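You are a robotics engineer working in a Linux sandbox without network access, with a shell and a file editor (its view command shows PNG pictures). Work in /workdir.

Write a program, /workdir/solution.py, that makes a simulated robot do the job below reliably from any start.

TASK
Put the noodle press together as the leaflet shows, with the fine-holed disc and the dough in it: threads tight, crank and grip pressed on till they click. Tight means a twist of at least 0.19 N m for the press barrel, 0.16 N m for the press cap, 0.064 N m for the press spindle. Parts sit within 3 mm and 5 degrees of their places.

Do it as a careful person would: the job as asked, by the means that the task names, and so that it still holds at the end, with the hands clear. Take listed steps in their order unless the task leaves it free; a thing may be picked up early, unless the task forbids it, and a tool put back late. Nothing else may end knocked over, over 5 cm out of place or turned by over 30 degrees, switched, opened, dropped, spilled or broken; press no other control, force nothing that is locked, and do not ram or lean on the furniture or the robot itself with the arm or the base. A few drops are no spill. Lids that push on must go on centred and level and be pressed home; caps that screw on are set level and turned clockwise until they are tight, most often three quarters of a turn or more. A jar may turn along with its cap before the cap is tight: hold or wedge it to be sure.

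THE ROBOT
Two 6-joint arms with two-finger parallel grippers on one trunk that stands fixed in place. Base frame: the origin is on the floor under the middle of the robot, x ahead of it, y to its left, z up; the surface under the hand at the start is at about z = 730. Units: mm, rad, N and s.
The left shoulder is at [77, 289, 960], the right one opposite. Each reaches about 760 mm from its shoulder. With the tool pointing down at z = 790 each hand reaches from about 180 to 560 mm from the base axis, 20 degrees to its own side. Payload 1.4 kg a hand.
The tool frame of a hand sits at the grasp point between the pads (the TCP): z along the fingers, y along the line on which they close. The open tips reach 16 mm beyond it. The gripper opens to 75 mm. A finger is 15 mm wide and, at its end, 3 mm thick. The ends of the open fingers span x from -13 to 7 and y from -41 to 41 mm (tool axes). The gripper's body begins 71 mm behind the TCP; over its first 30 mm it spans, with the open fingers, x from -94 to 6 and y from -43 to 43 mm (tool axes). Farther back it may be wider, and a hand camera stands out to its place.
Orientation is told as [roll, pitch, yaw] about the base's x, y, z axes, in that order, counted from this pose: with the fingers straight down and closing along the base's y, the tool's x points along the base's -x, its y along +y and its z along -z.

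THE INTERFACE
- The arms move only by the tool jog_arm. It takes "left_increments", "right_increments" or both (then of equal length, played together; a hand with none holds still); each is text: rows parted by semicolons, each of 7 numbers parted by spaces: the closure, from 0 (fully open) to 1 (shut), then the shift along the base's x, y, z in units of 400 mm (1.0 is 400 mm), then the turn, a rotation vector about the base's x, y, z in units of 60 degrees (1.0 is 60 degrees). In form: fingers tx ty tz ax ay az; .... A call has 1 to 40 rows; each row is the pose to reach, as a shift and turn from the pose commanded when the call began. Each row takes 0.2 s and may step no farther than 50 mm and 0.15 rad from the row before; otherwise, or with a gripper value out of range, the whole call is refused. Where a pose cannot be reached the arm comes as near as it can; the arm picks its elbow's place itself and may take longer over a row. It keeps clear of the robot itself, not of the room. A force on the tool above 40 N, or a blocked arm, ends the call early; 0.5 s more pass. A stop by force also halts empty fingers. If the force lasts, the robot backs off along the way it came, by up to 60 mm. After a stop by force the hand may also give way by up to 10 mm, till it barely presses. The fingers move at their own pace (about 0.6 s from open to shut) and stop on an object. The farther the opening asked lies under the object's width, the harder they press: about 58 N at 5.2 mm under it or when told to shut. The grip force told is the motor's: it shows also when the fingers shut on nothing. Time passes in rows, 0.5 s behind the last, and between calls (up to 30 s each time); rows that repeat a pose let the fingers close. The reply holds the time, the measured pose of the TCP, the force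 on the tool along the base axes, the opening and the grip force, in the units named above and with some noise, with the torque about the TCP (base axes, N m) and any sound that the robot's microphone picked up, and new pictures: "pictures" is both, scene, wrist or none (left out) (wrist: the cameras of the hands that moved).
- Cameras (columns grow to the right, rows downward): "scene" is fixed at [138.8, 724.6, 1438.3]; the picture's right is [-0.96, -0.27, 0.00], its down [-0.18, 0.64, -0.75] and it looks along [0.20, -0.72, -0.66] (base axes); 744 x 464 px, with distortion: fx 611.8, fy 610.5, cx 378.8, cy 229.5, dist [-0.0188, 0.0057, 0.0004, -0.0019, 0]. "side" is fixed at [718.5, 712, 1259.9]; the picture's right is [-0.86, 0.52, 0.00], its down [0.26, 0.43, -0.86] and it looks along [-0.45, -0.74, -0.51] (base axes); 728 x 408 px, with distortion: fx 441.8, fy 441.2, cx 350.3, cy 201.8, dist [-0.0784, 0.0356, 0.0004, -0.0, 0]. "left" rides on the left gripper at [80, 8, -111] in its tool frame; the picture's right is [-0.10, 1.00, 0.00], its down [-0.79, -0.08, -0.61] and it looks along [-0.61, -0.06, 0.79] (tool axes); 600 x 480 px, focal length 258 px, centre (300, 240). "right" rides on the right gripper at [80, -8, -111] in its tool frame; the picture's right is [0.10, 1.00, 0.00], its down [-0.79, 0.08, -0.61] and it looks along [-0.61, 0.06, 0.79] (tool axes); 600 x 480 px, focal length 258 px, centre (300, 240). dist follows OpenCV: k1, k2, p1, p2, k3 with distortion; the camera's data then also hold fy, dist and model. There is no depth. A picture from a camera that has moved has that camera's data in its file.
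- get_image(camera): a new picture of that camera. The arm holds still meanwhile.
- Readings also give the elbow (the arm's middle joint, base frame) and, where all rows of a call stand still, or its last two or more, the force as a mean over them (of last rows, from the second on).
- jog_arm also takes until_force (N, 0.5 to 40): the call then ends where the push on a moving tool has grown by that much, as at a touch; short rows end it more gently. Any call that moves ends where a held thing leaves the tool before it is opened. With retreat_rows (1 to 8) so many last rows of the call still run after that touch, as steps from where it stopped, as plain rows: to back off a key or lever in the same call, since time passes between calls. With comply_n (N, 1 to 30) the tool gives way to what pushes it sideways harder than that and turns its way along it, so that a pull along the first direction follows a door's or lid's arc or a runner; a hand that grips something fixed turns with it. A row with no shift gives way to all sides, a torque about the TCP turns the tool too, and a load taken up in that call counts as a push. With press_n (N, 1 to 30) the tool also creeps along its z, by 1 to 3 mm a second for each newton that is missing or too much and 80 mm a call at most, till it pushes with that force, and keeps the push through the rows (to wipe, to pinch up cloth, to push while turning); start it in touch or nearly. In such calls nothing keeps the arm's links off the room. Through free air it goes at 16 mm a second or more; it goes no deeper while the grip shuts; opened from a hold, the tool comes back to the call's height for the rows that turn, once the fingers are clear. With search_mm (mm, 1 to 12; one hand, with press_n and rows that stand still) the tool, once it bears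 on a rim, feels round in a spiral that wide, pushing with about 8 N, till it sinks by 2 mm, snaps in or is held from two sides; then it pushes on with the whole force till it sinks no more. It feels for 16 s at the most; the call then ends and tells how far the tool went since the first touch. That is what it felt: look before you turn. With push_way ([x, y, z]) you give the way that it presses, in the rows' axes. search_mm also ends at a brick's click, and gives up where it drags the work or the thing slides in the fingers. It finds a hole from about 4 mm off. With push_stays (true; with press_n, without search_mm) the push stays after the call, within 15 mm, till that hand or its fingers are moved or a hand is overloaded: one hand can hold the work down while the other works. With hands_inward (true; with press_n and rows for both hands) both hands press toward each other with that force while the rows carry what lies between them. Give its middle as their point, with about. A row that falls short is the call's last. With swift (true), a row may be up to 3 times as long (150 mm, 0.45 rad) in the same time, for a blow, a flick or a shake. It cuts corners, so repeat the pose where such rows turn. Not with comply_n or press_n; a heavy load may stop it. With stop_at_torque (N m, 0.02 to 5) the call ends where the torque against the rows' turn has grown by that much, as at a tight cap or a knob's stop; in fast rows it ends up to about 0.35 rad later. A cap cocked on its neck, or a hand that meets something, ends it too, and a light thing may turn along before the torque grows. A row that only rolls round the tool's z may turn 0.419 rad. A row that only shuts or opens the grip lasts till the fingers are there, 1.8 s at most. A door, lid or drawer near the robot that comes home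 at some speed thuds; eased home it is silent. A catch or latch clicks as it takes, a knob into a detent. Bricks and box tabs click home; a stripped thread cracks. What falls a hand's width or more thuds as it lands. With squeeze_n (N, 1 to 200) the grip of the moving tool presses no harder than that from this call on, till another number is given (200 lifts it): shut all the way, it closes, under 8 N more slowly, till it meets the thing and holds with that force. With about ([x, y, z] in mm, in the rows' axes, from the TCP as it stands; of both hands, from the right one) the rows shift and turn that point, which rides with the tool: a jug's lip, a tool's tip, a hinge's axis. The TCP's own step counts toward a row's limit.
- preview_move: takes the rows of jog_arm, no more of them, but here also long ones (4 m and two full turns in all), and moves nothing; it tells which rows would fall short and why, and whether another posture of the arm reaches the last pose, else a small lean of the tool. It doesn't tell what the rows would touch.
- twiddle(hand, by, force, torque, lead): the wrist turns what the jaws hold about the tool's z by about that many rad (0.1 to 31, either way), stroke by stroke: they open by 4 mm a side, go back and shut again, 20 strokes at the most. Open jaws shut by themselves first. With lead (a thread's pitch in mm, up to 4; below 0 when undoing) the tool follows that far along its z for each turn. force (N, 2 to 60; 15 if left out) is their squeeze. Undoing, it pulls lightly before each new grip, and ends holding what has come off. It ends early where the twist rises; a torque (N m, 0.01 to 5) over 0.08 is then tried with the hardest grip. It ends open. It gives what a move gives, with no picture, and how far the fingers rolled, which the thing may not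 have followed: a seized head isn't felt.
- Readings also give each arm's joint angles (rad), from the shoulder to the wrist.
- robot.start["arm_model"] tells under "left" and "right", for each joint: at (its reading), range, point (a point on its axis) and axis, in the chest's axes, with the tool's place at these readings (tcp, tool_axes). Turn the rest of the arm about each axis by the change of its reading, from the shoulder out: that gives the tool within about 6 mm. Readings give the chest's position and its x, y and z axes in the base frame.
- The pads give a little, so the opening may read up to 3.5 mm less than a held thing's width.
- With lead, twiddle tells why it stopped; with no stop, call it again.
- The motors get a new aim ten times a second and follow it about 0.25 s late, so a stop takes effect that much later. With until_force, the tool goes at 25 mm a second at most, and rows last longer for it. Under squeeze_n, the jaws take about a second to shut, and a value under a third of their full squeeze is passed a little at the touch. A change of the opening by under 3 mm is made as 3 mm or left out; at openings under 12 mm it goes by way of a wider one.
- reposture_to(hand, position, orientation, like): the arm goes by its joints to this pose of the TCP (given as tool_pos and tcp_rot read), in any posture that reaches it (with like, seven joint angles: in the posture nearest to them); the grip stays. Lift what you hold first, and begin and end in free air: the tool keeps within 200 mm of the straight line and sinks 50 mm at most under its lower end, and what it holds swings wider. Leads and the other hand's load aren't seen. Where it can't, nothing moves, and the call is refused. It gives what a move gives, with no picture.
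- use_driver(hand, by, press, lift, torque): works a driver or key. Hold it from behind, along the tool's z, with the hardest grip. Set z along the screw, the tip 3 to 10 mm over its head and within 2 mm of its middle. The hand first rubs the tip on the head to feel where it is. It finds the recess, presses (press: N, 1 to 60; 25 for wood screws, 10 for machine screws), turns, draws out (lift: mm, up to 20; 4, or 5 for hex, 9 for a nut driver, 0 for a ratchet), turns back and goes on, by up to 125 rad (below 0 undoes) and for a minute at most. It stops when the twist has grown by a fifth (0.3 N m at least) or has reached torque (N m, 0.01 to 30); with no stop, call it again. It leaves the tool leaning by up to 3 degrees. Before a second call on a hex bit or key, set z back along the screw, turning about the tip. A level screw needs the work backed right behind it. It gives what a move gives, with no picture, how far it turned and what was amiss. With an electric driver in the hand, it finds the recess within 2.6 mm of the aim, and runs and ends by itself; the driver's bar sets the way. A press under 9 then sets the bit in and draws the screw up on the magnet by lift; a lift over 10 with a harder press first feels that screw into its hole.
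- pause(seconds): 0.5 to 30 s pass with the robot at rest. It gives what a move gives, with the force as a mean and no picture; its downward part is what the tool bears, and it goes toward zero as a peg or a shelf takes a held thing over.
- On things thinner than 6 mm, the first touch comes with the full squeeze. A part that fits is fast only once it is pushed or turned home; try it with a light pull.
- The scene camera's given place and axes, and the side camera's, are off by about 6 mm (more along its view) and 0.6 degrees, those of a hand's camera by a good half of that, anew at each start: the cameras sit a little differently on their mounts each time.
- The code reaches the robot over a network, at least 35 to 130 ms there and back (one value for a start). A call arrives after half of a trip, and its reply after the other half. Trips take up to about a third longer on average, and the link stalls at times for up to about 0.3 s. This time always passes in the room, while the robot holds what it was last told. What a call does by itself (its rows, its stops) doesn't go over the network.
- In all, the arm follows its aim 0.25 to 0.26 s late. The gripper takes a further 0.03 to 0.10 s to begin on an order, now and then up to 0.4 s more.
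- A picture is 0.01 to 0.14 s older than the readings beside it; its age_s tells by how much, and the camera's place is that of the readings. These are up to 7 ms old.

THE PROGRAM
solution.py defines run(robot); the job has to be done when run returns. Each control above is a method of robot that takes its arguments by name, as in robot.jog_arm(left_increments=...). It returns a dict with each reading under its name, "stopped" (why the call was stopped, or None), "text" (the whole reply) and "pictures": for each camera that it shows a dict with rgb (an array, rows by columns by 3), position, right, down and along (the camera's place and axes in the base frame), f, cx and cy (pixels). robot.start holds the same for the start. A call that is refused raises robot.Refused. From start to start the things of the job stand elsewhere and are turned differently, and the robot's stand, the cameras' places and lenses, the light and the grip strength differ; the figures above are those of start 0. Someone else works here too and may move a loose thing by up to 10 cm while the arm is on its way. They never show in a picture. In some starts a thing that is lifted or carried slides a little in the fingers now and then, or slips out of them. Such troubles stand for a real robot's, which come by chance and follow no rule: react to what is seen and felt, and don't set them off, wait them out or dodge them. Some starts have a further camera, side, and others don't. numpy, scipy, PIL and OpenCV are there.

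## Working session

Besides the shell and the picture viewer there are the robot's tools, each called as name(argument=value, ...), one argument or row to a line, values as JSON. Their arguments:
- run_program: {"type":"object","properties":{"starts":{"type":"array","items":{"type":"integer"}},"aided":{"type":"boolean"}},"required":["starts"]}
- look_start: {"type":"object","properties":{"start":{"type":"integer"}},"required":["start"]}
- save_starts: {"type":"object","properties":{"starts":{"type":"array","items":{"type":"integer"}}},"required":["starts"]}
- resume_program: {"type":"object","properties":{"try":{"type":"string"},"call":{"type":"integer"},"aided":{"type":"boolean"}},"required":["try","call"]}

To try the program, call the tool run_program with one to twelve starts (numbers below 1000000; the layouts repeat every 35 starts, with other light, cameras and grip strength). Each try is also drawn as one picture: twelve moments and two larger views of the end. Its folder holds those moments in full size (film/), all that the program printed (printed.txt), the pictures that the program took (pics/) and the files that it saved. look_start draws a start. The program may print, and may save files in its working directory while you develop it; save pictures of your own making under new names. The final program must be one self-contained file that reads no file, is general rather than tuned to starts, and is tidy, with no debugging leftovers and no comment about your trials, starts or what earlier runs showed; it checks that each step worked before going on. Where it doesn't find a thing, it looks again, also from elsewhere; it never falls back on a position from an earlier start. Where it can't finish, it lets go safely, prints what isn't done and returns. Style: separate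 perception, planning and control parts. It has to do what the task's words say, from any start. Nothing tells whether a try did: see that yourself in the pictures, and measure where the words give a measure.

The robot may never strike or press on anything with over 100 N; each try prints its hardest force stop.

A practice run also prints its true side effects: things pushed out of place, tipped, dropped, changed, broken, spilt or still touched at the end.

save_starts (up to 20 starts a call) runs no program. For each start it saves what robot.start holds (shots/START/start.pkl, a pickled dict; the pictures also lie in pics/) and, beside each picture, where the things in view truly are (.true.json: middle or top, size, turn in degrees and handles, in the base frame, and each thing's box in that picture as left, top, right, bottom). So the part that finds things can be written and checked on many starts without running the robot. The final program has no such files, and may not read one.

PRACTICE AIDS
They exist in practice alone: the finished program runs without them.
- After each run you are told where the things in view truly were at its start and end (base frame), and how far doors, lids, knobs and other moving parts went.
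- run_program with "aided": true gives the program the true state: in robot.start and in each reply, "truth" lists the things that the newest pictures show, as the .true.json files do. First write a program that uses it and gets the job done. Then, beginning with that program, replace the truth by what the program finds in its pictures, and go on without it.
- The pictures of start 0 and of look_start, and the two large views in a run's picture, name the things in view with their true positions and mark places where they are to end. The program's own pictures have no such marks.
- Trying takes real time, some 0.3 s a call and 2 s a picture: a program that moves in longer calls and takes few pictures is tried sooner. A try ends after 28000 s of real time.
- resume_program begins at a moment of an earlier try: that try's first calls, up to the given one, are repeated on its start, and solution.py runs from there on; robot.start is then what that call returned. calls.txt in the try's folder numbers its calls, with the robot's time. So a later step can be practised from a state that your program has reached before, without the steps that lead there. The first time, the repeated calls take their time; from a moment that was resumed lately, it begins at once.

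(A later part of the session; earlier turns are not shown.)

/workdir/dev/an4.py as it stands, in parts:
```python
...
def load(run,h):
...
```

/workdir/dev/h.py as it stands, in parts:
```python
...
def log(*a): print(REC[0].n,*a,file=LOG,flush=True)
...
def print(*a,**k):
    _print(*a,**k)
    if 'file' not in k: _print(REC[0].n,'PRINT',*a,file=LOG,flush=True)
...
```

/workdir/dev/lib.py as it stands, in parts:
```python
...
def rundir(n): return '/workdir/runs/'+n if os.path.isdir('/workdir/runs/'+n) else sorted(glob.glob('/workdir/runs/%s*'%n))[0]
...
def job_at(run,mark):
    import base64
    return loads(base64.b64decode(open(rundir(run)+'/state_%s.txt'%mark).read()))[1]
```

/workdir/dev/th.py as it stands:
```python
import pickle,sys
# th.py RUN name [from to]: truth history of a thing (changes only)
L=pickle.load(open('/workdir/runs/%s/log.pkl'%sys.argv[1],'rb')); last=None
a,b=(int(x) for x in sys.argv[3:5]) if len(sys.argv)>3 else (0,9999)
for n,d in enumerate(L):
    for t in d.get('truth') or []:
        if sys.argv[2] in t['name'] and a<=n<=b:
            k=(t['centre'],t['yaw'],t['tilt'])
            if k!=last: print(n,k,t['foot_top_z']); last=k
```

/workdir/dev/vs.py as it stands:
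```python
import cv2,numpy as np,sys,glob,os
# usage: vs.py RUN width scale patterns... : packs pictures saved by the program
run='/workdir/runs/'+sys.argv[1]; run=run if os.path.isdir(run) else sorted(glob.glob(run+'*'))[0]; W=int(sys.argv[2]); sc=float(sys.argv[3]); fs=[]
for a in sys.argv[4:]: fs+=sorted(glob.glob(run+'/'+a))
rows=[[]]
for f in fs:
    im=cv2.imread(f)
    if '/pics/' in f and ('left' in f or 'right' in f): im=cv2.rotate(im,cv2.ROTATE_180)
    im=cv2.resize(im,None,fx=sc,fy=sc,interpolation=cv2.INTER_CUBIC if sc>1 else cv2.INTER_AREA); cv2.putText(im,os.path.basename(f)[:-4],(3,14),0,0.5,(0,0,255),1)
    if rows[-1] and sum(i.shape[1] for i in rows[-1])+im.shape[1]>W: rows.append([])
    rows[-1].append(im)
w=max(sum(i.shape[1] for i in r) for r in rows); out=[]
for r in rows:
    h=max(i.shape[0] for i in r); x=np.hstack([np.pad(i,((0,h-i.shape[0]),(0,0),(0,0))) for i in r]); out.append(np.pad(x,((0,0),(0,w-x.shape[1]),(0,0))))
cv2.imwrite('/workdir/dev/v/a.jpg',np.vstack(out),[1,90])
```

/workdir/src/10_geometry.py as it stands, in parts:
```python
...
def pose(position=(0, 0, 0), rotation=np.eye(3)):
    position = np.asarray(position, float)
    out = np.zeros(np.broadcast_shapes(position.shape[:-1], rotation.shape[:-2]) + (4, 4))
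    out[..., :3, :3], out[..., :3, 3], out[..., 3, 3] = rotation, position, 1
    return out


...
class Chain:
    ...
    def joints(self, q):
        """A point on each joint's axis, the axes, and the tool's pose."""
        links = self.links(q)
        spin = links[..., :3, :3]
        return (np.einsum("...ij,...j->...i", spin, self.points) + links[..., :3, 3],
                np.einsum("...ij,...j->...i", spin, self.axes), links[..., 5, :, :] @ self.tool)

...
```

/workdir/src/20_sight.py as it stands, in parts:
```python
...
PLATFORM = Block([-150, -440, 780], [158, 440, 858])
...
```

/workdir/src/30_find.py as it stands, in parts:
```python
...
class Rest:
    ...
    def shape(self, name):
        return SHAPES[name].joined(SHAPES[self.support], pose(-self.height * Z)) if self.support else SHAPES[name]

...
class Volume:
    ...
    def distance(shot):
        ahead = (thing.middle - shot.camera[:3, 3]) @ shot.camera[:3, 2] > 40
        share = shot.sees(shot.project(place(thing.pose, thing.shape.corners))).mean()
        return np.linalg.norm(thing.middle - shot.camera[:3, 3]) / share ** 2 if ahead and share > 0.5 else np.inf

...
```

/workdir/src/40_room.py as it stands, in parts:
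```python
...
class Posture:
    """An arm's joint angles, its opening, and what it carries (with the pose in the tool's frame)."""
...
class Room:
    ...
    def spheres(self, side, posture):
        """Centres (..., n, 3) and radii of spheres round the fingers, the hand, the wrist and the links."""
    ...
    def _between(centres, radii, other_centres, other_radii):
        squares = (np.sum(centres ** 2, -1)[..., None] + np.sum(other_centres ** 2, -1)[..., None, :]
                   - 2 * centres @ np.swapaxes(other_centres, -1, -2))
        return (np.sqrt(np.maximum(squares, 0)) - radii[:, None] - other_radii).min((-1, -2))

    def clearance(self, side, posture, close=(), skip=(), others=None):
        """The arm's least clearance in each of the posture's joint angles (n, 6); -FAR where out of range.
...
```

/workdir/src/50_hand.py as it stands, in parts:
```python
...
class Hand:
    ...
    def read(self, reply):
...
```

```bash
cd /workdir; sed -n '/^class Calibration/,$p' src/20_sight.py; sed -n '1,/def look_at/p' src/62_scout.py; sed -n '/^--- 24[3-9] /,/^wall/p' runs/026_start4/texts.txt | grep -v "^left\|^right\|^chest\|^wall\|^t:" | cut -c1-160
```

```text
class Calibration:
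    """Where the hands truly are, given what the motors read, and where the board lies.

    An arm's error is a joint offset, a sag under gravity and a play against the way of its last motion
    (6 numbers each), and its camera's seat on the hand (6 more). All are fitted, with the board's place,
    to the board's borders and the fingers' edges in the hand cameras' pictures.
    """

    EXPECTED = np.r_[np.zeros(6), np.array([0, 1, 1, 4, 4, 0, -2.8, -1, -0.3, -1.4, -1.7, -0.7]) * 1e-3, np.zeros(6)]
    SPREAD = np.r_[np.full(6, 0.03), np.array([0.1, 1.5, 3, 6, 8, 0.1] + [1.0] * 6) * 1e-3, [3.0] * 3, [0.005] * 3]
    SLACK = 0.002

    def __init__(self, start):
        self.chains = {side: Chain(start, side) for side in SIDES}
        self.errors = {side: self.EXPECTED.copy() for side in SIDES}
        self.seats, self.finger_pixels = {}, {}
        for side in SIDES:
            view = start["pictures"][side]
            axes = Rotation.from_matrix(np.array([view["right"], view["down"], view["along"]]).T).as_matrix()
            self.seats[side] = inverse(read_pose(start, side)) @ pose(view["position"], axes)
        self.board = None
        self.shots = []

    @property
    def board_pose(self):
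        return pose([self.board[0], self.board[1], BOARD_TOP], turn(self.board[2] * Z))

    def mount(self, side, errors=None):
        seat = (self.errors[side] if errors is None else errors)[18:]
        return pose(self.seats[side][:3, 3] + seat[:3], turn(seat[3:]) @ self.seats[side][:3, :3])

    def _terms(self, side, q, lean):
        gravity = self.chains[side].gravity(q)
        return np.stack(np.broadcast_arrays(np.ones(6), gravity, lean), -2)

    def bend(self, side, q, lean=0.0):
        """True joint angles less the motors' readings q."""
        return np.sum(self._terms(side, q, lean) * self.errors[side][:18].reshape(3, 6), -2)

    def locate(self, shot):
        true = shot.q + self.bend(shot.side, shot.q, shot.lean) + shot.slack
        shot.tool = self.chains[shot.side].fk(true)
        shot.camera = shot.tool @ self.mount(shot.side)

    def add(self, shot):
        shot.find_border()
        self.shots.append(shot)

    def measure_fingers(self, side):
        """Finds the open fingers' edges in the mean of the side's pictures."""
        shots = [s for s in self.shots if s.side == side and s.opening > FULL_OPENING - 1]
        grey = cv2.GaussianBlur(np.mean([s.rgb.mean(2) for s in shots], 0).astype(np.float32), (0, 0), 0.6)
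        errors = self.errors[side]
        for reach in (14, 8, 4, 3):
            points, normals = self._finger_lines(side, errors, shots[0])
            steps = np.arange(-reach, reach + 0.1, 0.5)
            profile = sample(grey, points[..., None, :] + steps[:, None] * normals[..., None, :])
            slope = np.gradient(profile, axis=-1)
            offsets = steps[0] + 0.5 * peak_offset(slope, slope.argmax(-1))
            self.finger_pixels[side] = (points + offsets[..., None] * normals, shots[0])

            def misfit(seat):
                return np.r_[self._finger_misfit(side, np.r_[errors[:18], seat]), seat / self.SPREAD[18:]]

            errors[18:] = least_squares(misfit, errors[18:], loss="soft_l1", x_scale=self.SPREAD[18:]).x
        for shot in shots:
            shot.mask_hand(self.mount(side))

    def _finger_lines(self, side, errors, shot):
        ends = shot.project(FINGER_EDGES * MIRROR[side], self.mount(side, errors))
        way = ends[:, 1:] - ends[:, :1]
        normals = unit(way[..., ::-1] * [-1, 1]) * MIRROR[side][1]
        return ends[:, :1] + np.linspace(0, 1, 12)[:, None] * way, normals

    def _finger_misfit(self, side, errors):
        pixels, shot = self.finger_pixels[side]
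        points, normals = self._finger_lines(side, errors, shot)
        return np.sum((pixels - points) * normals, -1).ravel() / 1.5

    def guess_board(self):
        """A first place for the board: the rectangle that holds most of the borders seen."""
        points, normals = [], []
        for shot in self.shots:
            here = shot.on_plane(shot.border[:, :2], BOARD_TOP)
            along = shot.on_plane(shot.border[:, :2] + shot.border[:, :1:-1] * [-1, 1], BOARD_TOP) - here
            near = np.linalg.norm(here - shot.camera[:3, 3], axis=1) < 650
            points.append(here[near, :2])
            normals.append(unit(np.cross(Z, along))[near, :2])
        points, normals = np.vstack(points), np.vstack(normals)
        yaw = np.angle(np.sum(np.exp(4j * heading(normals)))) / 4
        axes = turn(yaw * Z)[:2, :2]
        points, normals = points @ axes, normals @ axes
        middle = []
        for k in range(2):
            on = np.abs(normals[:, k]) > 0.95
            votes = points[on, k] - np.sign(normals[on, k]) * BOARD_HALF[k]
            support = np.exp(-0.5 * ((votes[:, None] - votes) / 25) ** 2).sum(1)
            middle.append(votes[support.argmax()])
        self.board = np.r_[axes @ middle, yaw]

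    def _border_misfit(self, shot, camera, board, which=None):
        """Distances (pixels) of the shot's border points from the board's four borders, or from one each."""
        local = inverse(pose([board[0], board[1], BOARD_TOP], turn(board[2] * Z))) @ camera
        outward = np.array([X, -X, Y, -Y])
        on_border = outward * np.repeat(BOARD_HALF, 2)[:, None]
        beyond = np.sum((local[:3, 3] - on_border) * outward, 1) > 0
        on_border[beyond, 2] = TABLE_TOP - BOARD_TOP
        planes = unit(np.cross(np.cross(Z, outward), local[:3, 3] - on_border)) @ local[:3, :3]
        misfit = shot.focal * shot.local_rays(shot.border[:, :2]) @ planes.T
        if which is None:
            return np.where(shot.border[:, 2:] @ unit(planes[:, :2]).T > 0.9, np.abs(misfit), np.inf)
        return misfit[np.arange(len(misfit)), which]

    def _shot_equations(self, shot, gate):
        """Normal equations of one shot in (its joint angles, its camera's seat, the board)."""
        apart = self._border_misfit(shot, shot.camera, self.board)
        which = apart.argmin(1)
        used = apart.min(1) < gate
        true = shot.q + self.bend(shot.side, shot.q, shot.lean) + shot.slack
        misfit = self._border_misfit(shot, shot.camera, self.board, which)[used]
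        tiny, errors = 1e-5, self.errors[shot.side]
        cameras = list(self.chains[shot.side].fk(true + tiny * np.eye(6)) @ self.mount(shot.side))
        cameras += [shot.tool @ self.mount(shot.side, errors + step) for step in tiny * np.eye(24)[18:]]
        moved = [self._border_misfit(shot, camera, self.board, which) for camera in cameras]
        moved += [self._border_misfit(shot, shot.camera, self.board + step, which) for step in tiny * np.eye(3)]
        slopes = (np.array(moved).T[used] - misfit[:, None]) / tiny
        weights = 1 / (1 + (4 * misfit / gate) ** 2) / max(1.0, gate / 4) ** 2
        return slopes.T @ (slopes * weights[:, None]), slopes.T @ (weights * misfit), misfit

    def solve(self, gates):
        """Refits everything, counting border points within each gate (pixels) in turn.

        Returns, for each side, how many points agree in the end.
        """
        spread = np.r_[self.SPREAD, self.SPREAD, 300, 300, 0.3]
        for gate in gates:
            state = np.r_[[self.errors[side] - self.EXPECTED for side in SIDES]].ravel()
            normal, pull = np.diag(spread ** -2.0), np.r_[state, 0, 0, 0] / spread ** 2
            follow, agreeing = [], dict.fromkeys(SIDES, 0)
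            for shot in self.shots:
                if len(shot.border) < 8:
                    continue
                H, g, misfit = self._shot_equations(shot, gate)
                agreeing[shot.side] += int(np.sum(np.abs(misfit) < 1))
                first = 24 * SIDES.index(shot.side)
                spreads = np.zeros((15, 51))
                spreads[:6, first:first + 18] = np.hstack([np.diag(t) for t in self._terms(shot.side, shot.q, shot.lean)])
                spreads[6:12, first + 18:first + 24], spreads[12:, 48:] = np.eye(6), np.eye(3)
                own = np.linalg.inv(H[:6, :6] + np.eye(6) / self.SLACK ** 2)
                own_pull, coupling = g[:6] + shot.slack / self.SLACK ** 2, H[:6] @ spreads
                normal += spreads.T @ H @ spreads - coupling.T @ own @ coupling
                pull += spreads.T @ g - coupling.T @ own @ own_pull
                follow.append((shot, own, own_pull, coupling))
            for side in self.finger_pixels:
                first, errors = 24 * SIDES.index(side), self.errors[side]
                misfit = self._finger_misfit(side, errors)
                slopes = np.array([self._finger_misfit(side, errors + step) - misfit for step in 1e-5 * np.eye(24)]).T / 1e-5
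                weights = 1 / (1 + (2 * misfit) ** 2)
                normal[first:first + 24, first:first + 24] += slopes.T @ (slopes * weights[:, None])
                pull[first:first + 24] += slopes.T @ (weights * misfit)
            step = -np.linalg.solve(normal, pull)
            self.errors["left"] += step[:24]
            self.errors["right"] += step[24:48]
            self.board += step[48:]
            self.covariance = np.linalg.inv(normal)
            for shot, own, own_pull, coupling in follow:
                shot.slack = shot.slack - own @ (own_pull + coupling @ step)
            for shot in self.shots:
                self.locate(shot)
        return agreeing


def read_pose(reply, side):
    """The tool's pose as the motors tell it."""
    return pose(reply[side + "_tool_pos"], Rotation.from_euler("xyz", reply[side + "_tcp_rot"]).as_matrix() @ FINGERS_DOWN)
# =============================================================================
# Control: looking round
# =============================================================================

class Scout:
    """Takes the hand cameras to where they show things, and keeps the room's list of things true."""

    def __init__(self, mover, calibration):
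        self.mover, self.calibration, self.room = mover, calibration, mover.room

    def first_survey(self):
        """Takes pictures all over the workplace and calibrates the arms by them."""
        def glide(hand, q):
            hand.follow(self.room.steps(hand.side, [hand.joints, q], 36))
            self.mover.check(hand)

        calibration, hands, parked = self.calibration, self.mover.hands, self.mover.planner.parked
        glide(hands["left"], parked["left"].q)
        for side in SIDES[::-1]:
            for tool in survey_poses(hands[side].chain, side):
                glide(hands[side], hands[side].chain.ik(tool))
                calibration.add(hands[side].shot())
            glide(hands[side], parked[side].q)
            calibration.measure_fingers(side)
        calibration.guess_board()
        agreeing = calibration.solve((60, 40, 25, 15, 8, 5, 3, 2, 2))
        if min(agreeing.values()) < 100:
            raise Trouble("the board is not to be seen")
        return calibration.shots

    def survey(self):
        """Takes pictures all over the workplace, each time from somewhat other places."""
        shots, room = [], self.room
        for side in SIDES:
            hand = self.mover.hands[side]
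            for tool in survey_poses(hand.chain, side):
                tools = nudged(tool, room.random.normal(0, [20, 20, 15, 0.06, 0.06, 0.12], (20, 6)))
                q = hand.chain.ik(tools)
                good = (room.clearance(side, Posture(q), others=self.mover.hands[other_side(side)].posture) > 2 * room.WIDE) & (strain(q) < 9)
                if good.any():
                    self.mover.travel(hand, tools[good.argmax()], FULL_OPENING)
                    shots.append(hand.shot())
            self.mover.park(side)
        return shots

    def take_stock(self, shots, names):
        """Finds the named parts in shots and enters them in the room. Returns the names not found."""
        things = self.room.things
        bare = "barrel" in names
        names = [name for name in names if name not in things or not still_there(things[name], shots)]
        if not names:
            return []
        spares = ["spare disc %d" % k for k in range(3) if "disc" in names]
        wanted = ["press" if name == "ring" and not bare else name for name in names] + ["disc"] * len(spares[1:])
        sightings = find_parts(self.calibration.board_pose, shots, wanted, [things[name] for name in things if name not in names + spares])
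        discs = [sighting for sighting in sightings if sighting.name == "disc"]
        holes = [max(hole_count(disc.pose, shot) for shot in nearest_shots(disc, shots, 2)) for disc in discs]
        found = dict(zip(spares, discs))
        if max(holes, default=0) >= 18:
            found["disc"] = found.pop(spares[np.argmax(holes)])
        for name in set(spares + names) - {"ring"}:
            things.pop(name, None)
        for sighting in sightings:
            if sighting.name == "barrel" and knurl_lead(sighting.pose, nearest_shots(sighting, shots, 4)) < 0:
                sighting.pose = end_for_end(sighting)
            if sighting.name == "dough" and sighting.pose[2, 2] < -0.1:
                sighting.pose = end_for_end(sighting)
            if sighting.name in ("ring", "press"):
                found["ring"] = Thing(things.get("ring", sighting).shape, sighting.pose)
            elif sighting.name != "disc":
                found[sighting.name] = sighting
        things.update(found)
        return [name for name in names if name not in found]

    def look_at(self, point, size, sides, dip, across=None):
--- 243 jog_arm {'right_increments': '5 rows, last 1.000000 -0.000935 -0.000441 -0.023991 -0.000197 0.000418 0.000000', 'pictures': 'none'}
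--- 244 get_image {'camera': 'right'}
taken
--- 245 get_image {'camera': 'left'}
taken
--- 246 jog_arm {'left_increments': '22 rows, last 0.000000 -0.208947 1.192708 0.356717 0.307486 0.762555 1.623495', 'pictures': 'none'}
--- 247 jog_arm {'right_increments': '13 rows, last 1.000000 0.004614 0.008783 0.011404 0.013837 -0.007000 -1.135217', 'pictures': 'none', 'swift': True}
--- 248 jog_arm {'right_increments': '2 rows, last 0.106667 0.000000 0.000000 0.000000 0.000000 0.000000 0.000000', 'pictures': 'none', 'squeeze_n': 200.0}
--- 249 jog_arm {'right_increments': '6 rows, last 0.106667 -0.034539 0.087528 0.115816 -0.003047 -0.020547 -0.001269', 'pictures': 'none'}
```

```bash
cd /workdir; python3 dev/vs.py 026_start4 1600 1 'v242_barrel_ring*' 'v245_barrel_ring*'; cp dev/v/a.jpg dev/v/b.jpg; python3 dev/vs.py 026_start4 1600 1 'pics/241_*.png' 'pics/242_*.png'; python3 -c "
import cv2,numpy as np
a,b=cv2.imread('dev/v/a.jpg'),cv2.imread('dev/v/b.jpg'); w=max(a.shape[1],b.shape[1])
cv2.imwrite('dev/v/a.jpg',np.vstack([np.pad(x,((0,0),(0,w-x.shape[1]),(0,0))) for x in (a,b)]))"; ls runs/026_start4/pics | sed -n '100,104p'
```

```text
135_left.png
137_left.json
137_left.png
139_left.json
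139_left.png
```

View /workdir/dev/v/a.jpg

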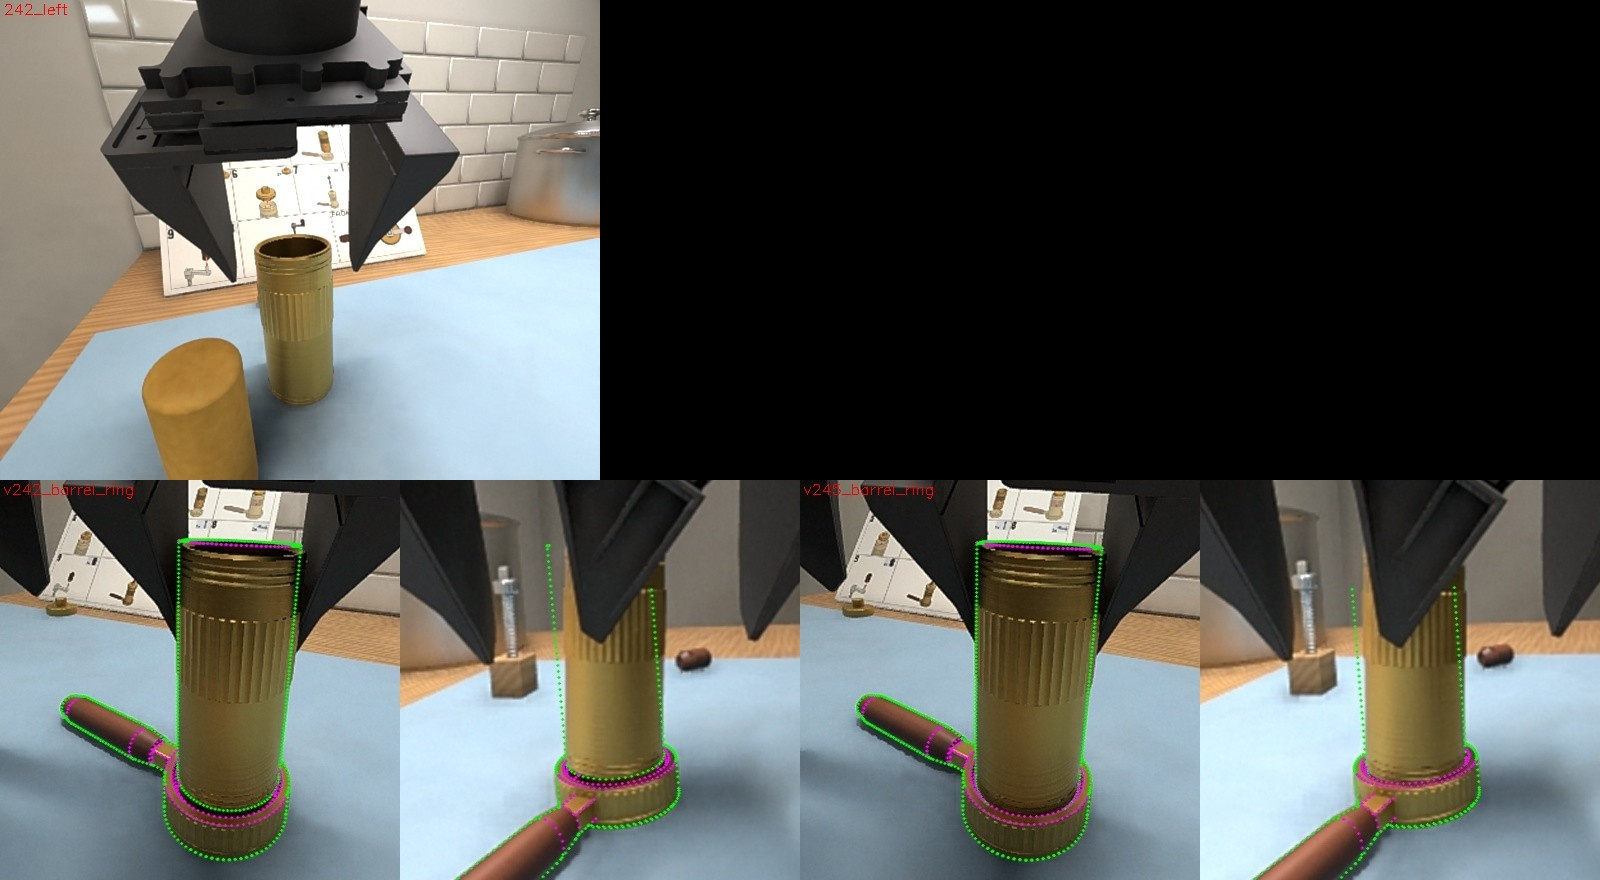

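```bash
cd /workdir; cat src/25_fit.py; sed -n '/def clearance/,$p' src/40_room.py; python3 dev/th.py 026_start15 "press ring" 0 400 | awk '{print $1,$2,$3,$4,$5}' | tr '\n' ' ' | sed 's/\.0//g' | cut -c1-1200; grep MARK runs/026_start15/log.txt | head -16 | cut -d' ' -f1,3 | tr '\n' ' '
```

```text
# =============================================================================
# Perception: fitting shapes to the edges in pictures
# =============================================================================

@dataclass
class Belief:
    """Where a shape is thought to be; spread is the doubt in shift and turn along the axes of pivot."""

    shape: Shape
    pose: np.ndarray
    spread: np.ndarray
    pivot: np.ndarray = None
    match: float = 0.0
    seen: float = 0.0
    doubt: np.ndarray = None
    step: np.ndarray = field(default_factory=lambda: np.zeros(6))

    def __post_init__(self):
        self.spread = np.array(self.spread, float)
        self.pivot = self.pose if self.pivot is None else self.pivot
        self.offset = inverse(self.pivot) @ self.pose

    def advance(self, step):
        self.step = self.step + step
        self.pose = nudged(self.pivot, self.step) @ self.offset


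def edge_contrast(hue, shade, outline):
    """How much the slopes of warmth and light look like an edge; at an outline the colour should cool outward."""
    return np.where(outline, np.hypot(np.where(hue < 0, hue, 0.3 * hue), 0.5 * shade), np.hypot(0.5 * hue, shade))


class EdgeTrace:
    """A shape's edges in one shot, and the picture's edges that lie near them."""

    CHOICES = 4

    def __init__(self, belief, shot, camera, screens):
        eye = place(inverse(belief.pose), camera[None, :3, 3])[0]
        pitch = np.clip(3.0 * np.linalg.norm(eye - belief.shape.middle) / shot.focal, 1.0, 4.0)
        points, normals, outline = belief.shape.edges(eye, pitch)
        points, normals = place(belief.pose, points), normals @ belief.pose[:3, :3].T
        pixels = shot.project(points, camera)
        across = unit(shot.project(points + 0.1 * normals, camera) - pixels)
        fore = shot.before_fingers(points)
        keep = (fore | shot.sees(pixels)) & ((points - camera[:3, 3]) @ camera[:3, 2] > 20)
        for shape, where in screens:
            local = place(inverse(where), np.vstack([camera[:3, 3], points[keep]]))
            ways = local[1:] - local[0]
            keep[keep] = ~shape.blocks(np.tile(local[0], (len(ways), 1)), unit(ways), np.linalg.norm(ways, axis=1) - 1)
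        self.share = keep.mean() if len(keep) else 0.0
        self.points, self.pixels, self.across, self.outline = points[keep], pixels[keep], across[keep], outline[keep]
        self.on_finger = ~shot.sees(self.pixels)

    def find_edges(self, shot, reach):
        steps = np.arange(-reach - 1, reach + 1.1, 0.5)
        line = self.pixels[:, None] + steps[:, None] * self.across[:, None]
        along = self.across[:, None, ::-1] * [-1, 1]
        colours = np.mean([sample(shot.tones[0], line + k * along) for k in (-1.3, 0, 1.3)], 0)
        light = colours.mean(-1)
        scale = ndimage.uniform_filter1d(light, 7, axis=1) + 0.25
        contrast = edge_contrast(np.gradient(colours[..., 0] - colours[..., 2], 0.5, axis=1) / scale,
                                 np.gradient(light, 0.5, axis=1) / scale, self.outline[:, None])
        peaks = np.zeros_like(contrast)
        inner = contrast[:, 1:-1]
        peaks[:, 1:-1] = inner * (inner >= contrast[:, :-2]) * (inner > contrast[:, 2:])
        peaks *= np.where(self.on_finger[:, None], np.gradient(light, axis=1) < 0, shot.sees(line))
        best = np.argsort(-peaks, 1)[:, :self.CHOICES]
        strength = np.take_along_axis(peaks, best, 1) ** 2
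        self.strength = strength / (strength + np.where(self.outline, 0.08, 0.05)[:, None] ** 2)
        self.offsets = steps[0] + 0.5 * np.stack([peak_offset(contrast, index) for index in best.T], 1)

    def slopes(self, shot, camera, pivot):
        """How far each point moves across its edge (pixels) for a shift and turn of the shape about pivot."""
        local = (self.points - camera[:3, 3]) @ camera[:3, :3]
        pull = np.c_[self.across, -np.sum(self.across * local[:, :2], 1) / local[:, 2]] * (shot.focal / local[:, 2:])
        pull = pull @ camera[:3, :3].T
        return np.c_[pull @ pivot[:3, :3], np.cross(self.points - pivot[:3, 3], pull) @ pivot[:3, :3]]

    def agreement(self, moved, blur):
        """For each point: how surely an edge lies near it, and how far off (pixels)."""
        apart = self.offsets - moved[:, None]
        likely = self.strength * np.exp(-0.5 * (apart / blur) ** 2)
        total = likely.sum(1)
        return total / (total + 0.15), np.sum(likely * apart, 1) / (total + 1e-9)


def scan_shape(belief, shots, steps, screens=()):
    """Moves a belief by the one of these steps (n, 6) that lays its outline best on the pictures' edges."""
    motions = nudged(belief.pivot, steps) @ inverse(belief.pivot)
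    scores = -np.sum((steps / (belief.spread + 1e-7)) ** 2, 1) / 8
    for shot in shots:
        trace = EdgeTrace(belief, shot, shot.camera, screens)
        use = np.flatnonzero(trace.outline & ~trace.on_finger)
        use = use[::len(use) // 120 + 1]
        pixels = shot.project(place(motions, trace.points[use]))
        slopes = sample(shot.slopes, pixels).reshape(pixels.shape[:2] + (2, 2))
        contrast = edge_contrast(*np.einsum("npkd,pd->knp", slopes, trace.across[use]), True) ** 2
        inner, outer = (sample(shot.materials, pixels + side * 3 * trace.across[use]) for side in (-1, 1))
        bordering = (inner - outer) @ [0.5, 0.5, 0, -0.5]
        scores += np.where(shot.sees(pixels), contrast / (contrast + 0.06 ** 2) + bordering, 0.6).sum(1)
    belief.advance(steps[scores.argmax()])


def level_steps(reach, stride, spins=(0.0,)):
    """Steps on a level grid, each with every spin."""
    line = np.arange(-(reach // stride), reach // stride + 1) * stride
    return np.array([(x, y, 0, 0, 0, spin) for x in line for y in line if np.hypot(x, y) <= reach for spin in spins])


def fit_shapes(beliefs, shots, reaches=(7, 3, 2), screens=(), shakes=None):
    """Moves the beliefs till their edges lie on those in the shots.

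    shakes gives each shot's doubt (mm) about its camera's place; screens are (shape, pose) that hide
    things. Each belief gets its match (share of its edges found), seen (share of them in view) and doubt.
    """
    shakes = np.zeros(len(shots)) if shakes is None else np.broadcast_to(shakes, len(shots))
    spread = np.concatenate([b.spread for b in beliefs] + [np.repeat([1.0, 0.004], 3) * s for s in shakes]) + 1e-7
    state = np.zeros(len(spread))
    first_shot = 6 * len(beliefs)
    for reach in reaches:
        traces = []
        for k, shot in enumerate(shots):
            camera = nudged(shot.camera, state[first_shot + 6 * k:][:6])
            for i, belief in enumerate(beliefs):
                others = list(screens) + [(b.shape, b.pose) for b in beliefs if b is not belief]
                trace = EdgeTrace(belief, shot, camera, others)
                if len(trace.points):
                    trace.find_edges(shot, reach)
                    slopes = np.c_[trace.slopes(shot, camera, nudged(belief.pivot, belief.step)), -trace.slopes(shot, camera, camera)]
                    traces.append((belief, trace, slopes, np.r_[6 * i:6 * i + 6, first_shot + 6 * k + np.arange(6)]))
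        step = np.zeros(len(spread))
        for blur in np.geomspace(reach / 2, max(0.5, reach / 7), 8):
            normal, pull = np.diag(spread ** -2.0), -(state + step) / spread ** 2
            for _, trace, slopes, index in traces:
                sure, apart = trace.agreement(slopes @ step[index], blur)
                weights = sure * np.where(trace.outline, 1.0, 0.5) / (1.5 ** 2 + blur ** 2)
                normal[np.ix_(index, index)] += slopes.T @ (slopes * weights[:, None])
                pull[index] += slopes.T @ (weights * apart)
            step += np.linalg.solve(normal * spread * spread[:, None], pull * spread) * spread
        state += step
        for i, belief in enumerate(beliefs):
            belief.advance(step[6 * i:6 * i + 6])
    covariance = np.linalg.inv(normal * spread * spread[:, None]) * spread * spread[:, None]
    for i, belief in enumerate(beliefs):
        mine = [(trace, trace.agreement(slopes @ step[index], 0.7)[0]) for b, trace, slopes, index in traces if b is belief]
        weights = np.concatenate([np.where(trace.outline, 1.0, 0.3) for trace, _ in mine] + [[1e-6]])
        belief.match = float(weights @ np.concatenate([sure for _, sure in mine] + [[0]]) / weights.sum() / 0.87)
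        belief.seen = max([trace.share for trace, _ in mine], default=0.0)
        belief.doubt = np.sqrt(np.diag(covariance)[6 * i:6 * i + 6])
    return [nudged(shot.camera, state[first_shot + 6 * k:][:6]) for k, shot in enumerate(shots)]
    def clearance(self, side, posture, close=(), skip=(), others=None):
        """The arm's least clearance in each of the posture's joint angles (n, 6); -FAR where out of range.

        It may come very near the things named in close; others is the other arm's posture.
        """
        out = np.full(len(posture.q), -FAR)
        able = self.chains[side].room(posture.q) > self.JOINT_ROOM
        if not able.any():
            return out
        centres, radii, tool = self.spheres(side, Posture(posture.q[able], posture.opening))
        coarse = np.r_[1, 15:25, 25, 39:len(radii)]
        hand, links = coarse[:-8], coarse[-4:]
        least = np.minimum.reduce([
            (centres[..., 2] - radii - self.floor(centres, radii + 3)).min(-1) + 4,
            (self._behind(centres) - radii).min(-1),
            (PLATFORM.distance(centres[:, hand]) - radii[hand]).min(-1) - 5,
            np.linalg.norm((place(tool, WRIST)[:, 0] - self.chains[side].base)[:, :2], axis=1) - 60,
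            self._between(centres[:, hand], radii[hand], centres[:, links], radii[links]),
            self._between(centres[:, hand], radii[hand], self.chains[side].base + np.outer([-50, 20], Z), np.full(2, 70.0))])
        other_centres, other_radii, _ = self.spheres(other_side(side), others or self.postures[other_side(side)])
        least = np.minimum(least, self._between(centres[:, coarse], radii[coarse], other_centres[coarse], other_radii[coarse]) - 12)
        cargo = None if posture.cargo is None else place(tool @ posture.cargo.pose, posture.cargo.shape.corners)
        if cargo is not None:
            least = np.minimum.reduce([least, (cargo[..., 2] - self.floor(cargo)).min(-1) + 8, self._behind(cargo).min(-1) + 15,
                                       PLATFORM.distance(cargo).min(-1),
                                       self._between(cargo, np.zeros(cargo.shape[1]), other_centres, other_radii)])
        for name, thing in self.things.items():
            if name not in skip:
                ease = self.TIGHT * (name in close)
                least = np.minimum(least, self.from_thing(thing, centres, radii) + ease)
                if cargo is not None and name not in close:
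                    least = np.minimum(least, self.from_thing(thing, cargo, 0.0))
        out[able] = least
        return out

    def overlooks(self, side, tools, point):
        """Whether the hand's camera sees past the robot's platform to a point and its surroundings."""
        eyes = (tools @ self.calibration.mount(side))[..., :3, 3]
        share = np.clip((eyes[..., 2] - PLATFORM.high[2]) / np.maximum(eyes[..., 2] - point[2], 1), 0, 1)
        return eyes[..., 0] + share * (point[0] - 30 - eyes[..., 0]) > PLATFORM.high[0]

    def grounded(self, thing):
        """The thing's pose, raised if it is thought to lie below the board's or the table's top."""
        points = place(thing.pose, thing.shape.corners)
        return shifted(thing.pose, max(0.0, (self.floor(points, -5.0) - points[:, 2]).max()) * Z)

    def footing(self, thing, skip=()):
        """How far a thing that is set down lies from the others and from the board's borders."""
        points = place(thing.pose, thing.shape.corners)
        inside = BOARD_HALF - np.abs(place(inverse(self.calibration.board_pose), points)[:, :2])
        return min([inside.min() + 20] + [float(self.from_thing(other, points, 0.0))
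                                          for name, other in self.things.items() if name not in skip])

    def steps(self, side, corners, stride=28.0):
        """Joint angles, a row apart, along straight pieces in joint space."""
        out = []
        for a, b in zip(corners, corners[1:]):
            tools = self.chains[side].fk(np.linspace(a, b, 5))
            length = np.linalg.norm(np.diff(tools[:, :3, 3], axis=0), axis=1).sum()
            count = int(max(length, 300 * np.abs(b - a).max(), 260 * gap(tools[0], tools[-1])[1]) / stride) + 1
            out.append(np.linspace(a, b, count + 1)[1:])
        return np.vstack(out)

    def route(self, side, goal, skip=()):
        """Joint angles, a row apart, from the arm's present posture to goal; None if there is no way."""
        now, chain = self.postures[side], self.chains[side]

        def room_at(q):
            return self.clearance(side, Posture(np.array(q), now.opening, now.cargo), skip=skip)

        def shortfall(corners):
            path = self.steps(side, corners, 14.0)
            climb = 2.5 * np.arange(len(path))
            wanted = np.minimum(self.WIDE, np.minimum(ends[0] + climb, ends[1] + climb[::-1]) - 1.5)
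            return (wanted - room_at(path)).max()

        def raised(q):
            tool = chain.fk(q)
            options = [chain.ik(shifted(tool, height * Z)) for height in (40, 90, 150)]
            options += [q - lift * np.array([0, 1, back, 0, 0, 0]) for lift in (0.15, 0.3, 0.5) for back in (0, -0.8)]
            return [[]] + [[option] for option, room in zip(options, room_at(options)) if room > self.TIGHT]

        def length(corners):
            return np.linalg.norm(np.diff(corners, axis=0) * [1.5, 1.5, 1.2, 0.6, 0.6, 0.3], axis=1).sum()

        if not np.isfinite(goal).all():
            return None
        ends = room_at([now.q, goal])
        ends[0] = max(ends[0], -10.0)
        if shortfall([now.q, goal]) <= 0:
            return self.steps(side, [now.q, goal])
        ways = sorted(([now.q] + up + down + [goal] for up in raised(now.q) for down in raised(goal)), key=length)
        vias = (now.q + goal) / 2 + self.random.normal(0, 1, (300, 6)) * [0.3, 0.4, 0.4, 0.5, 0.4, 0.6]
        detours = []
        for via in vias[room_at(vias) > self.WIDE]:
            way = ways[self.random.integers(len(ways))]
            detours.append(way[:(len(way) + 1) // 2] + [via] + way[(len(way) + 1) // 2:])
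        best, least = None, 8.0
        for way in ways + sorted(detours, key=length)[:80]:
            missing = shortfall(way)
            if missing < least:
                best, least = way, missing
            if missing <= 0:
                break
        return None if best is None else self.steps(side, best)
0 ([459, -90, 751], -90, 48 ([460, -90, 752], -90, 49 ([454, -93, 775], -90, 51 ([334, -159, 788], -119, 53 ([330, -157, 752], -118, 54 ([330, -157, 751], -118, 107 ([331, -157, 752], -118, 111 ([332, -166, 752], -138, 112 ([332, -166, 751], -138, 178 ([330, -164, 751], -135, 182 ([329, -164, 751], -135, 183 ([330, -164, 752], -135, 184 ([330, -164, 751], -135, 185 ([329, -164, 751], -135, 188 ([329, -165, 752], -134, 189 ([329, -165, 751], -134, 194 ([329, -165, 752], -134, 195 ([329, -165, 751], -134, 201 ([329, -166, 752], -134, 207 ([329, -166, 751], -133, 212 ([329, -166, 752], -133, 218 ([329, -167, 752], -133, 219 ([329, -167, 751], -133, 224 ([329, -167, 752], -133, 225 ([329, -167, 751], -133, 230 ([329, -167, 752], -133, 232 ([329, -167, 751], -133, 237 ([329, -168, 752], -133, 238 ([329, -168, 752], -134, 240 ([329, -168, 751], -134, 245 ([329, -168, 752], -134, 247 ([329, -168, 751], -134, 377 ([330, -168, 751], -134, 381 ([335, -174, 752], -141, 382 ([335, -174, 751], -141, 
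43 disc 70 disc_over 71 disc_in 79 barrel 106 barrel_over 110 barrel_in 114 barrel_on 173 barrel_on 256 dough 298 dough_over 302 dough_in 311 piston 342 piston_over 346 piston_in 355 cap 376 cap_over 
```

```bash
cd /workdir; cat dev/lib.py | head -60; sed -n '1,/def clearance/p' src/40_room.py | sed -n '5,200p'
```

```text
import sys,glob,pickle,os,json,time
sys.path.insert(0,'/workdir/dev')
for _f in sorted(glob.glob('/workdir/src/*.py')): exec(compile(open(_f).read(),_f,'exec'),globals())
np.set_printoptions(precision=2,suppress=True,linewidth=200)
exec(open('/workdir/dev/debug.py').read())
def rundir(n): return '/workdir/runs/'+n if os.path.isdir('/workdir/runs/'+n) else sorted(glob.glob('/workdir/runs/%s*'%n))[0]
def grid(ims,w=4,name='a'):
    ims=ims+[ims[0]*0]*(-len(ims)%w); cv2.imwrite('/workdir/dev/v/%s.jpg'%name,np.vstack([np.hstack(ims[i:i+w]) for i in range(0,len(ims),w)]),[1,90])
class FakeRobot:
    Refused=Exception
def offline(run,mark):
    import base64,zlib
    st=pickle.loads(zlib.decompress(base64.b64decode(open(rundir(run)+'/state_%s.txt'%mark).read())))
    cal=Calibration(st['start']); cal.errors=st['errors']; cal.board=st['board']; room=Room(cal)
    for n,P in st['P'].items(): room.things[n]=Thing(SHAPES[n.split('#')[0]],P)
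    gp=GraspPlanner(room); room.postures=dict(gp.parked); return cal,room,gp
def survey(s):
    D=pickle.load(open(glob.glob('/workdir/runs/01[678]_start%d/survey.pkl'%s)[0],'rb'))
    cal=Calibration(D['start']); cal.errors=D['errors']; cal.board=D['board']; cal.shots=[unpack(x) for x in D['shots']]
    T=D['truth']; c=T['blue parts board']['centre']; B=pose([*cal.board[:2],0],turn(cal.board[2]*Z))@pose([-c[0],-c[1],0])
    D['C']={n:place(B,np.array([t['centre']]))[0] for n,t in T.items()}; D['B']=B
    D['C2']={n:place(B,np.array([t['centre']]))[0] for n,t in D.get('truth2',T).items()}
    return cal,D
def found(s):
    out=[]
    for n,P,k,t,sc in pickle.load(open('/workdir/dev/found/%d.pkl'%s,'rb')): r=LOOKS[n][1][k]; out.append(Sighting(r.shape(n),P,n,r,t,sc))
    return out
def job_at(run,mark):
    import base64
    return loads(base64.b64decode(open(rundir(run)+'/state_%s.txt'%mark).read()))[1]
# Spheres (x, z, radius) that fill a finger, and (x, y, z, radius) that cover the rest of the right hand.
FINGER_SPHERES = np.array([(x, z, radius) for z, radius, row in (
    (14.3, 1.7, (5, -1.5, -8)), (8, 2.8, (4, -5, -13)), (0, 3.8, (3, -7, -17)), (-10, 5, (2, -11, -25)),
    (-22, 6.5, (0, -16, -33)), (-36, 9.5, (-2, -25, -47)), (-52, 12.5, (-5, -35, -62)), (-66, 13, (-6, -45, -82)))
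    for x in row], float)
BODY_SPHERES = np.array([(x, y, -92, 22) for x in (-70, -44, -14) for y in (-28, 0, 28)]
                        + [(-44, 0, z, 37) for z in (-125, -155, -185)]
                        + [(10, -3, -116, 13), (45, -5, -120, 13), (88, -8, -124, 26)], float)
WRIST = np.array([[-44.0, 0.0, -166.0]])
FAR = 80.0


@dataclass
class Posture:
    """An arm's joint angles, its opening, and what it carries (with the pose in the tool's frame)."""

    q: np.ndarray
    opening: float = FULL_OPENING
    cargo: Thing = None


class Room:
    """What stands where, and how much room that leaves an arm.

    All clearances are reckoned so that TIGHT is just enough to grasp by, and WIDE enough to travel by.
    """

    TIGHT, WIDE = 5.0, 24.0
    JOINT_ROOM = 0.07

    def __init__(self, calibration):
        self.calibration, self.chains = calibration, calibration.chains
        self.things = {}
        self.postures = {}
        self.random = np.random.default_rng(0)

    def spheres(self, side, posture):
        """Centres (..., n, 3) and radii of spheres round the fingers, the hand, the wrist and the links."""
        x, z, radius = FINGER_SPHERES.T
        hand = np.vstack([np.c_[x, sign * (posture.opening / 2 + radius), z, radius] for sign in (1, -1)]
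                         + [BODY_SPHERES * np.r_[MIRROR[side], 1]])
        points, _, tool = self.chains[side].joints(posture.q)
        wrist = place(tool, WRIST)
        shares = np.array([0.0, 0.3, 0.6, 0.85])[:, None]
        links = [wrist + 1.6 * (points[..., 4:5, :] - wrist)]
        links += [points[..., j:j + 1, :] + shares * (points[..., j - 1:j, :] - points[..., j:j + 1, :]) for j in (3, 2)]
        return np.concatenate([place(tool, hand[:, :3])] + links, -2), np.r_[hand[:, 3], 42, [50] * 8], tool

    def floor(self, points, spread=0.0):
        """The height of the board or table under points."""
        return BOARD_TOP + floor_height(place(inverse(self.calibration.board_pose), points), spread)

    def _behind(self, points):
        """Distance from what may stand behind the board: the leaning leaflet, and pots past its end."""
        x, y, z = np.moveaxis(place(inverse(self.calibration.board_pose), points), -1, 0)
        x = x - BOARD_HALF[0] - 30
        slope = 0.58 * (z + BOARD_TOP - TABLE_TOP) - 0.81 * x
        return np.minimum(slope, np.maximum.reduce([-x, BOARD_HALF[1] - np.abs(y), z - 240]))

    @staticmethod
    def from_thing(thing, centres, radii):
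        out = np.full(centres.shape[:-1], FAR)
        radii = np.broadcast_to(radii, out.shape)
        near = np.sum((centres - thing.middle) ** 2, -1) < (thing.shape.radius + radii + 40) ** 2
        out[near] = thing.shape.distance(place(inverse(thing.pose), centres[near])) - radii[near]
        return out.min(-1)

    @staticmethod
    def _between(centres, radii, other_centres, other_radii):
        squares = (np.sum(centres ** 2, -1)[..., None] + np.sum(other_centres ** 2, -1)[..., None, :]
                   - 2 * centres @ np.swapaxes(other_centres, -1, -2))
        return (np.sqrt(np.maximum(squares, 0)) - radii[:, None] - other_radii).min((-1, -2))

    def clearance(self, side, posture, close=(), skip=(), others=None):
```

```bash
cd /workdir/dev; cat > t1.py <<'E'
from lib import *
j=job_at('026_start22','barrel_in'); L=pickle.load(open(rundir('026_start22')+'/log.pkl','rb'))
room=j.room
for n in (184,186,188):
    for h in j.mover.hands.values(): h.read(L[n]); h.cargo=None
    room.postures={s:h.posture for s,h in j.mover.hands.items()}
    h=j.mover.hands['right']; p=Posture(h.joints[None],h.opening)
    c,r,t=room.spheres('right',p)
    print(n,h.joints,h.pose[:3,3],h.chain.room(h.joints),room.clearance('right',p),room.clearance('right',p,skip=('ring',)))
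    coarse = np.r_[1, 15:25, 25, 39:len(r)]; hand, links = coarse[:-8], coarse[-4:]
    print('  links',room._between(c[:, hand], r[hand], c[:, links], r[links]),'base',room._between(c[:, hand], r[hand], h.chain.base + np.outer([-50, 20], Z), np.full(2, 70.0)),'plat',(PLATFORM.distance(c[:, hand]) - r[hand]).min(-1))
E
python3 t1.py; sed -n '/^--- 18[4-8] /,/^wall/p' ../runs/026_start22/texts.txt | grep -v "^left\|^right\|^chest\|^wall\|^t:" | cut -c1-200
```

```text
184 [ 0.76  0.78  1.54  1.35  1.98 -0.55] [ 325.67 -168.37  855.24] 0.18310120879265313 [-2.95] [80.]
  links [109.23] base [200.38] plat [126.89]
186 [ 0.79  0.83  1.35  1.54  1.99 -0.49] [ 332.56 -149.13  884.74] -0.0005242915637662104 [-80.] [-80.]
  links [84.28] base [208.] plat [130.77]
188 [ 0.79  0.83  1.35  1.54  1.99 -0.49] [ 332.54 -148.63  884.59] -3.527286628779436e-05 [-80.] [-80.]
  links [84.16] base [208.25] plat [130.69]
--- 184 jog_arm {'right_increments': '13 rows, last 1.000000 0.004448 0.013058 0.012371 -0.019068 0.024678 -1.187205', 'pictures': 'none', 'swift': True}
--- 185 jog_arm {'right_increments': '2 rows, last 0.120000 0.000000 0.000000 0.000000 0.000000 0.000000 0.000000', 'pictures': 'none', 'squeeze_n': 200.0}
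--- 186 jog_arm {'right_increments': '4 rows, last 0.120000 0.016200 0.067785 0.063413 -0.028873 -0.012867 -0.008249', 'pictures': 'none'}
--- 187 jog_arm {'left_increments': '3 rows, last 0.000000 0.014505 0.002474 -0.001840 -0.002300 -0.007785 -0.013925', 'pictures': 'none'}
--- 188 jog_arm {'right_increments': '3 rows, last 0.120000 0.000000 0.000000 0.000000 0.000000 0.000000 0.000000', 'pictures': 'none'}
```

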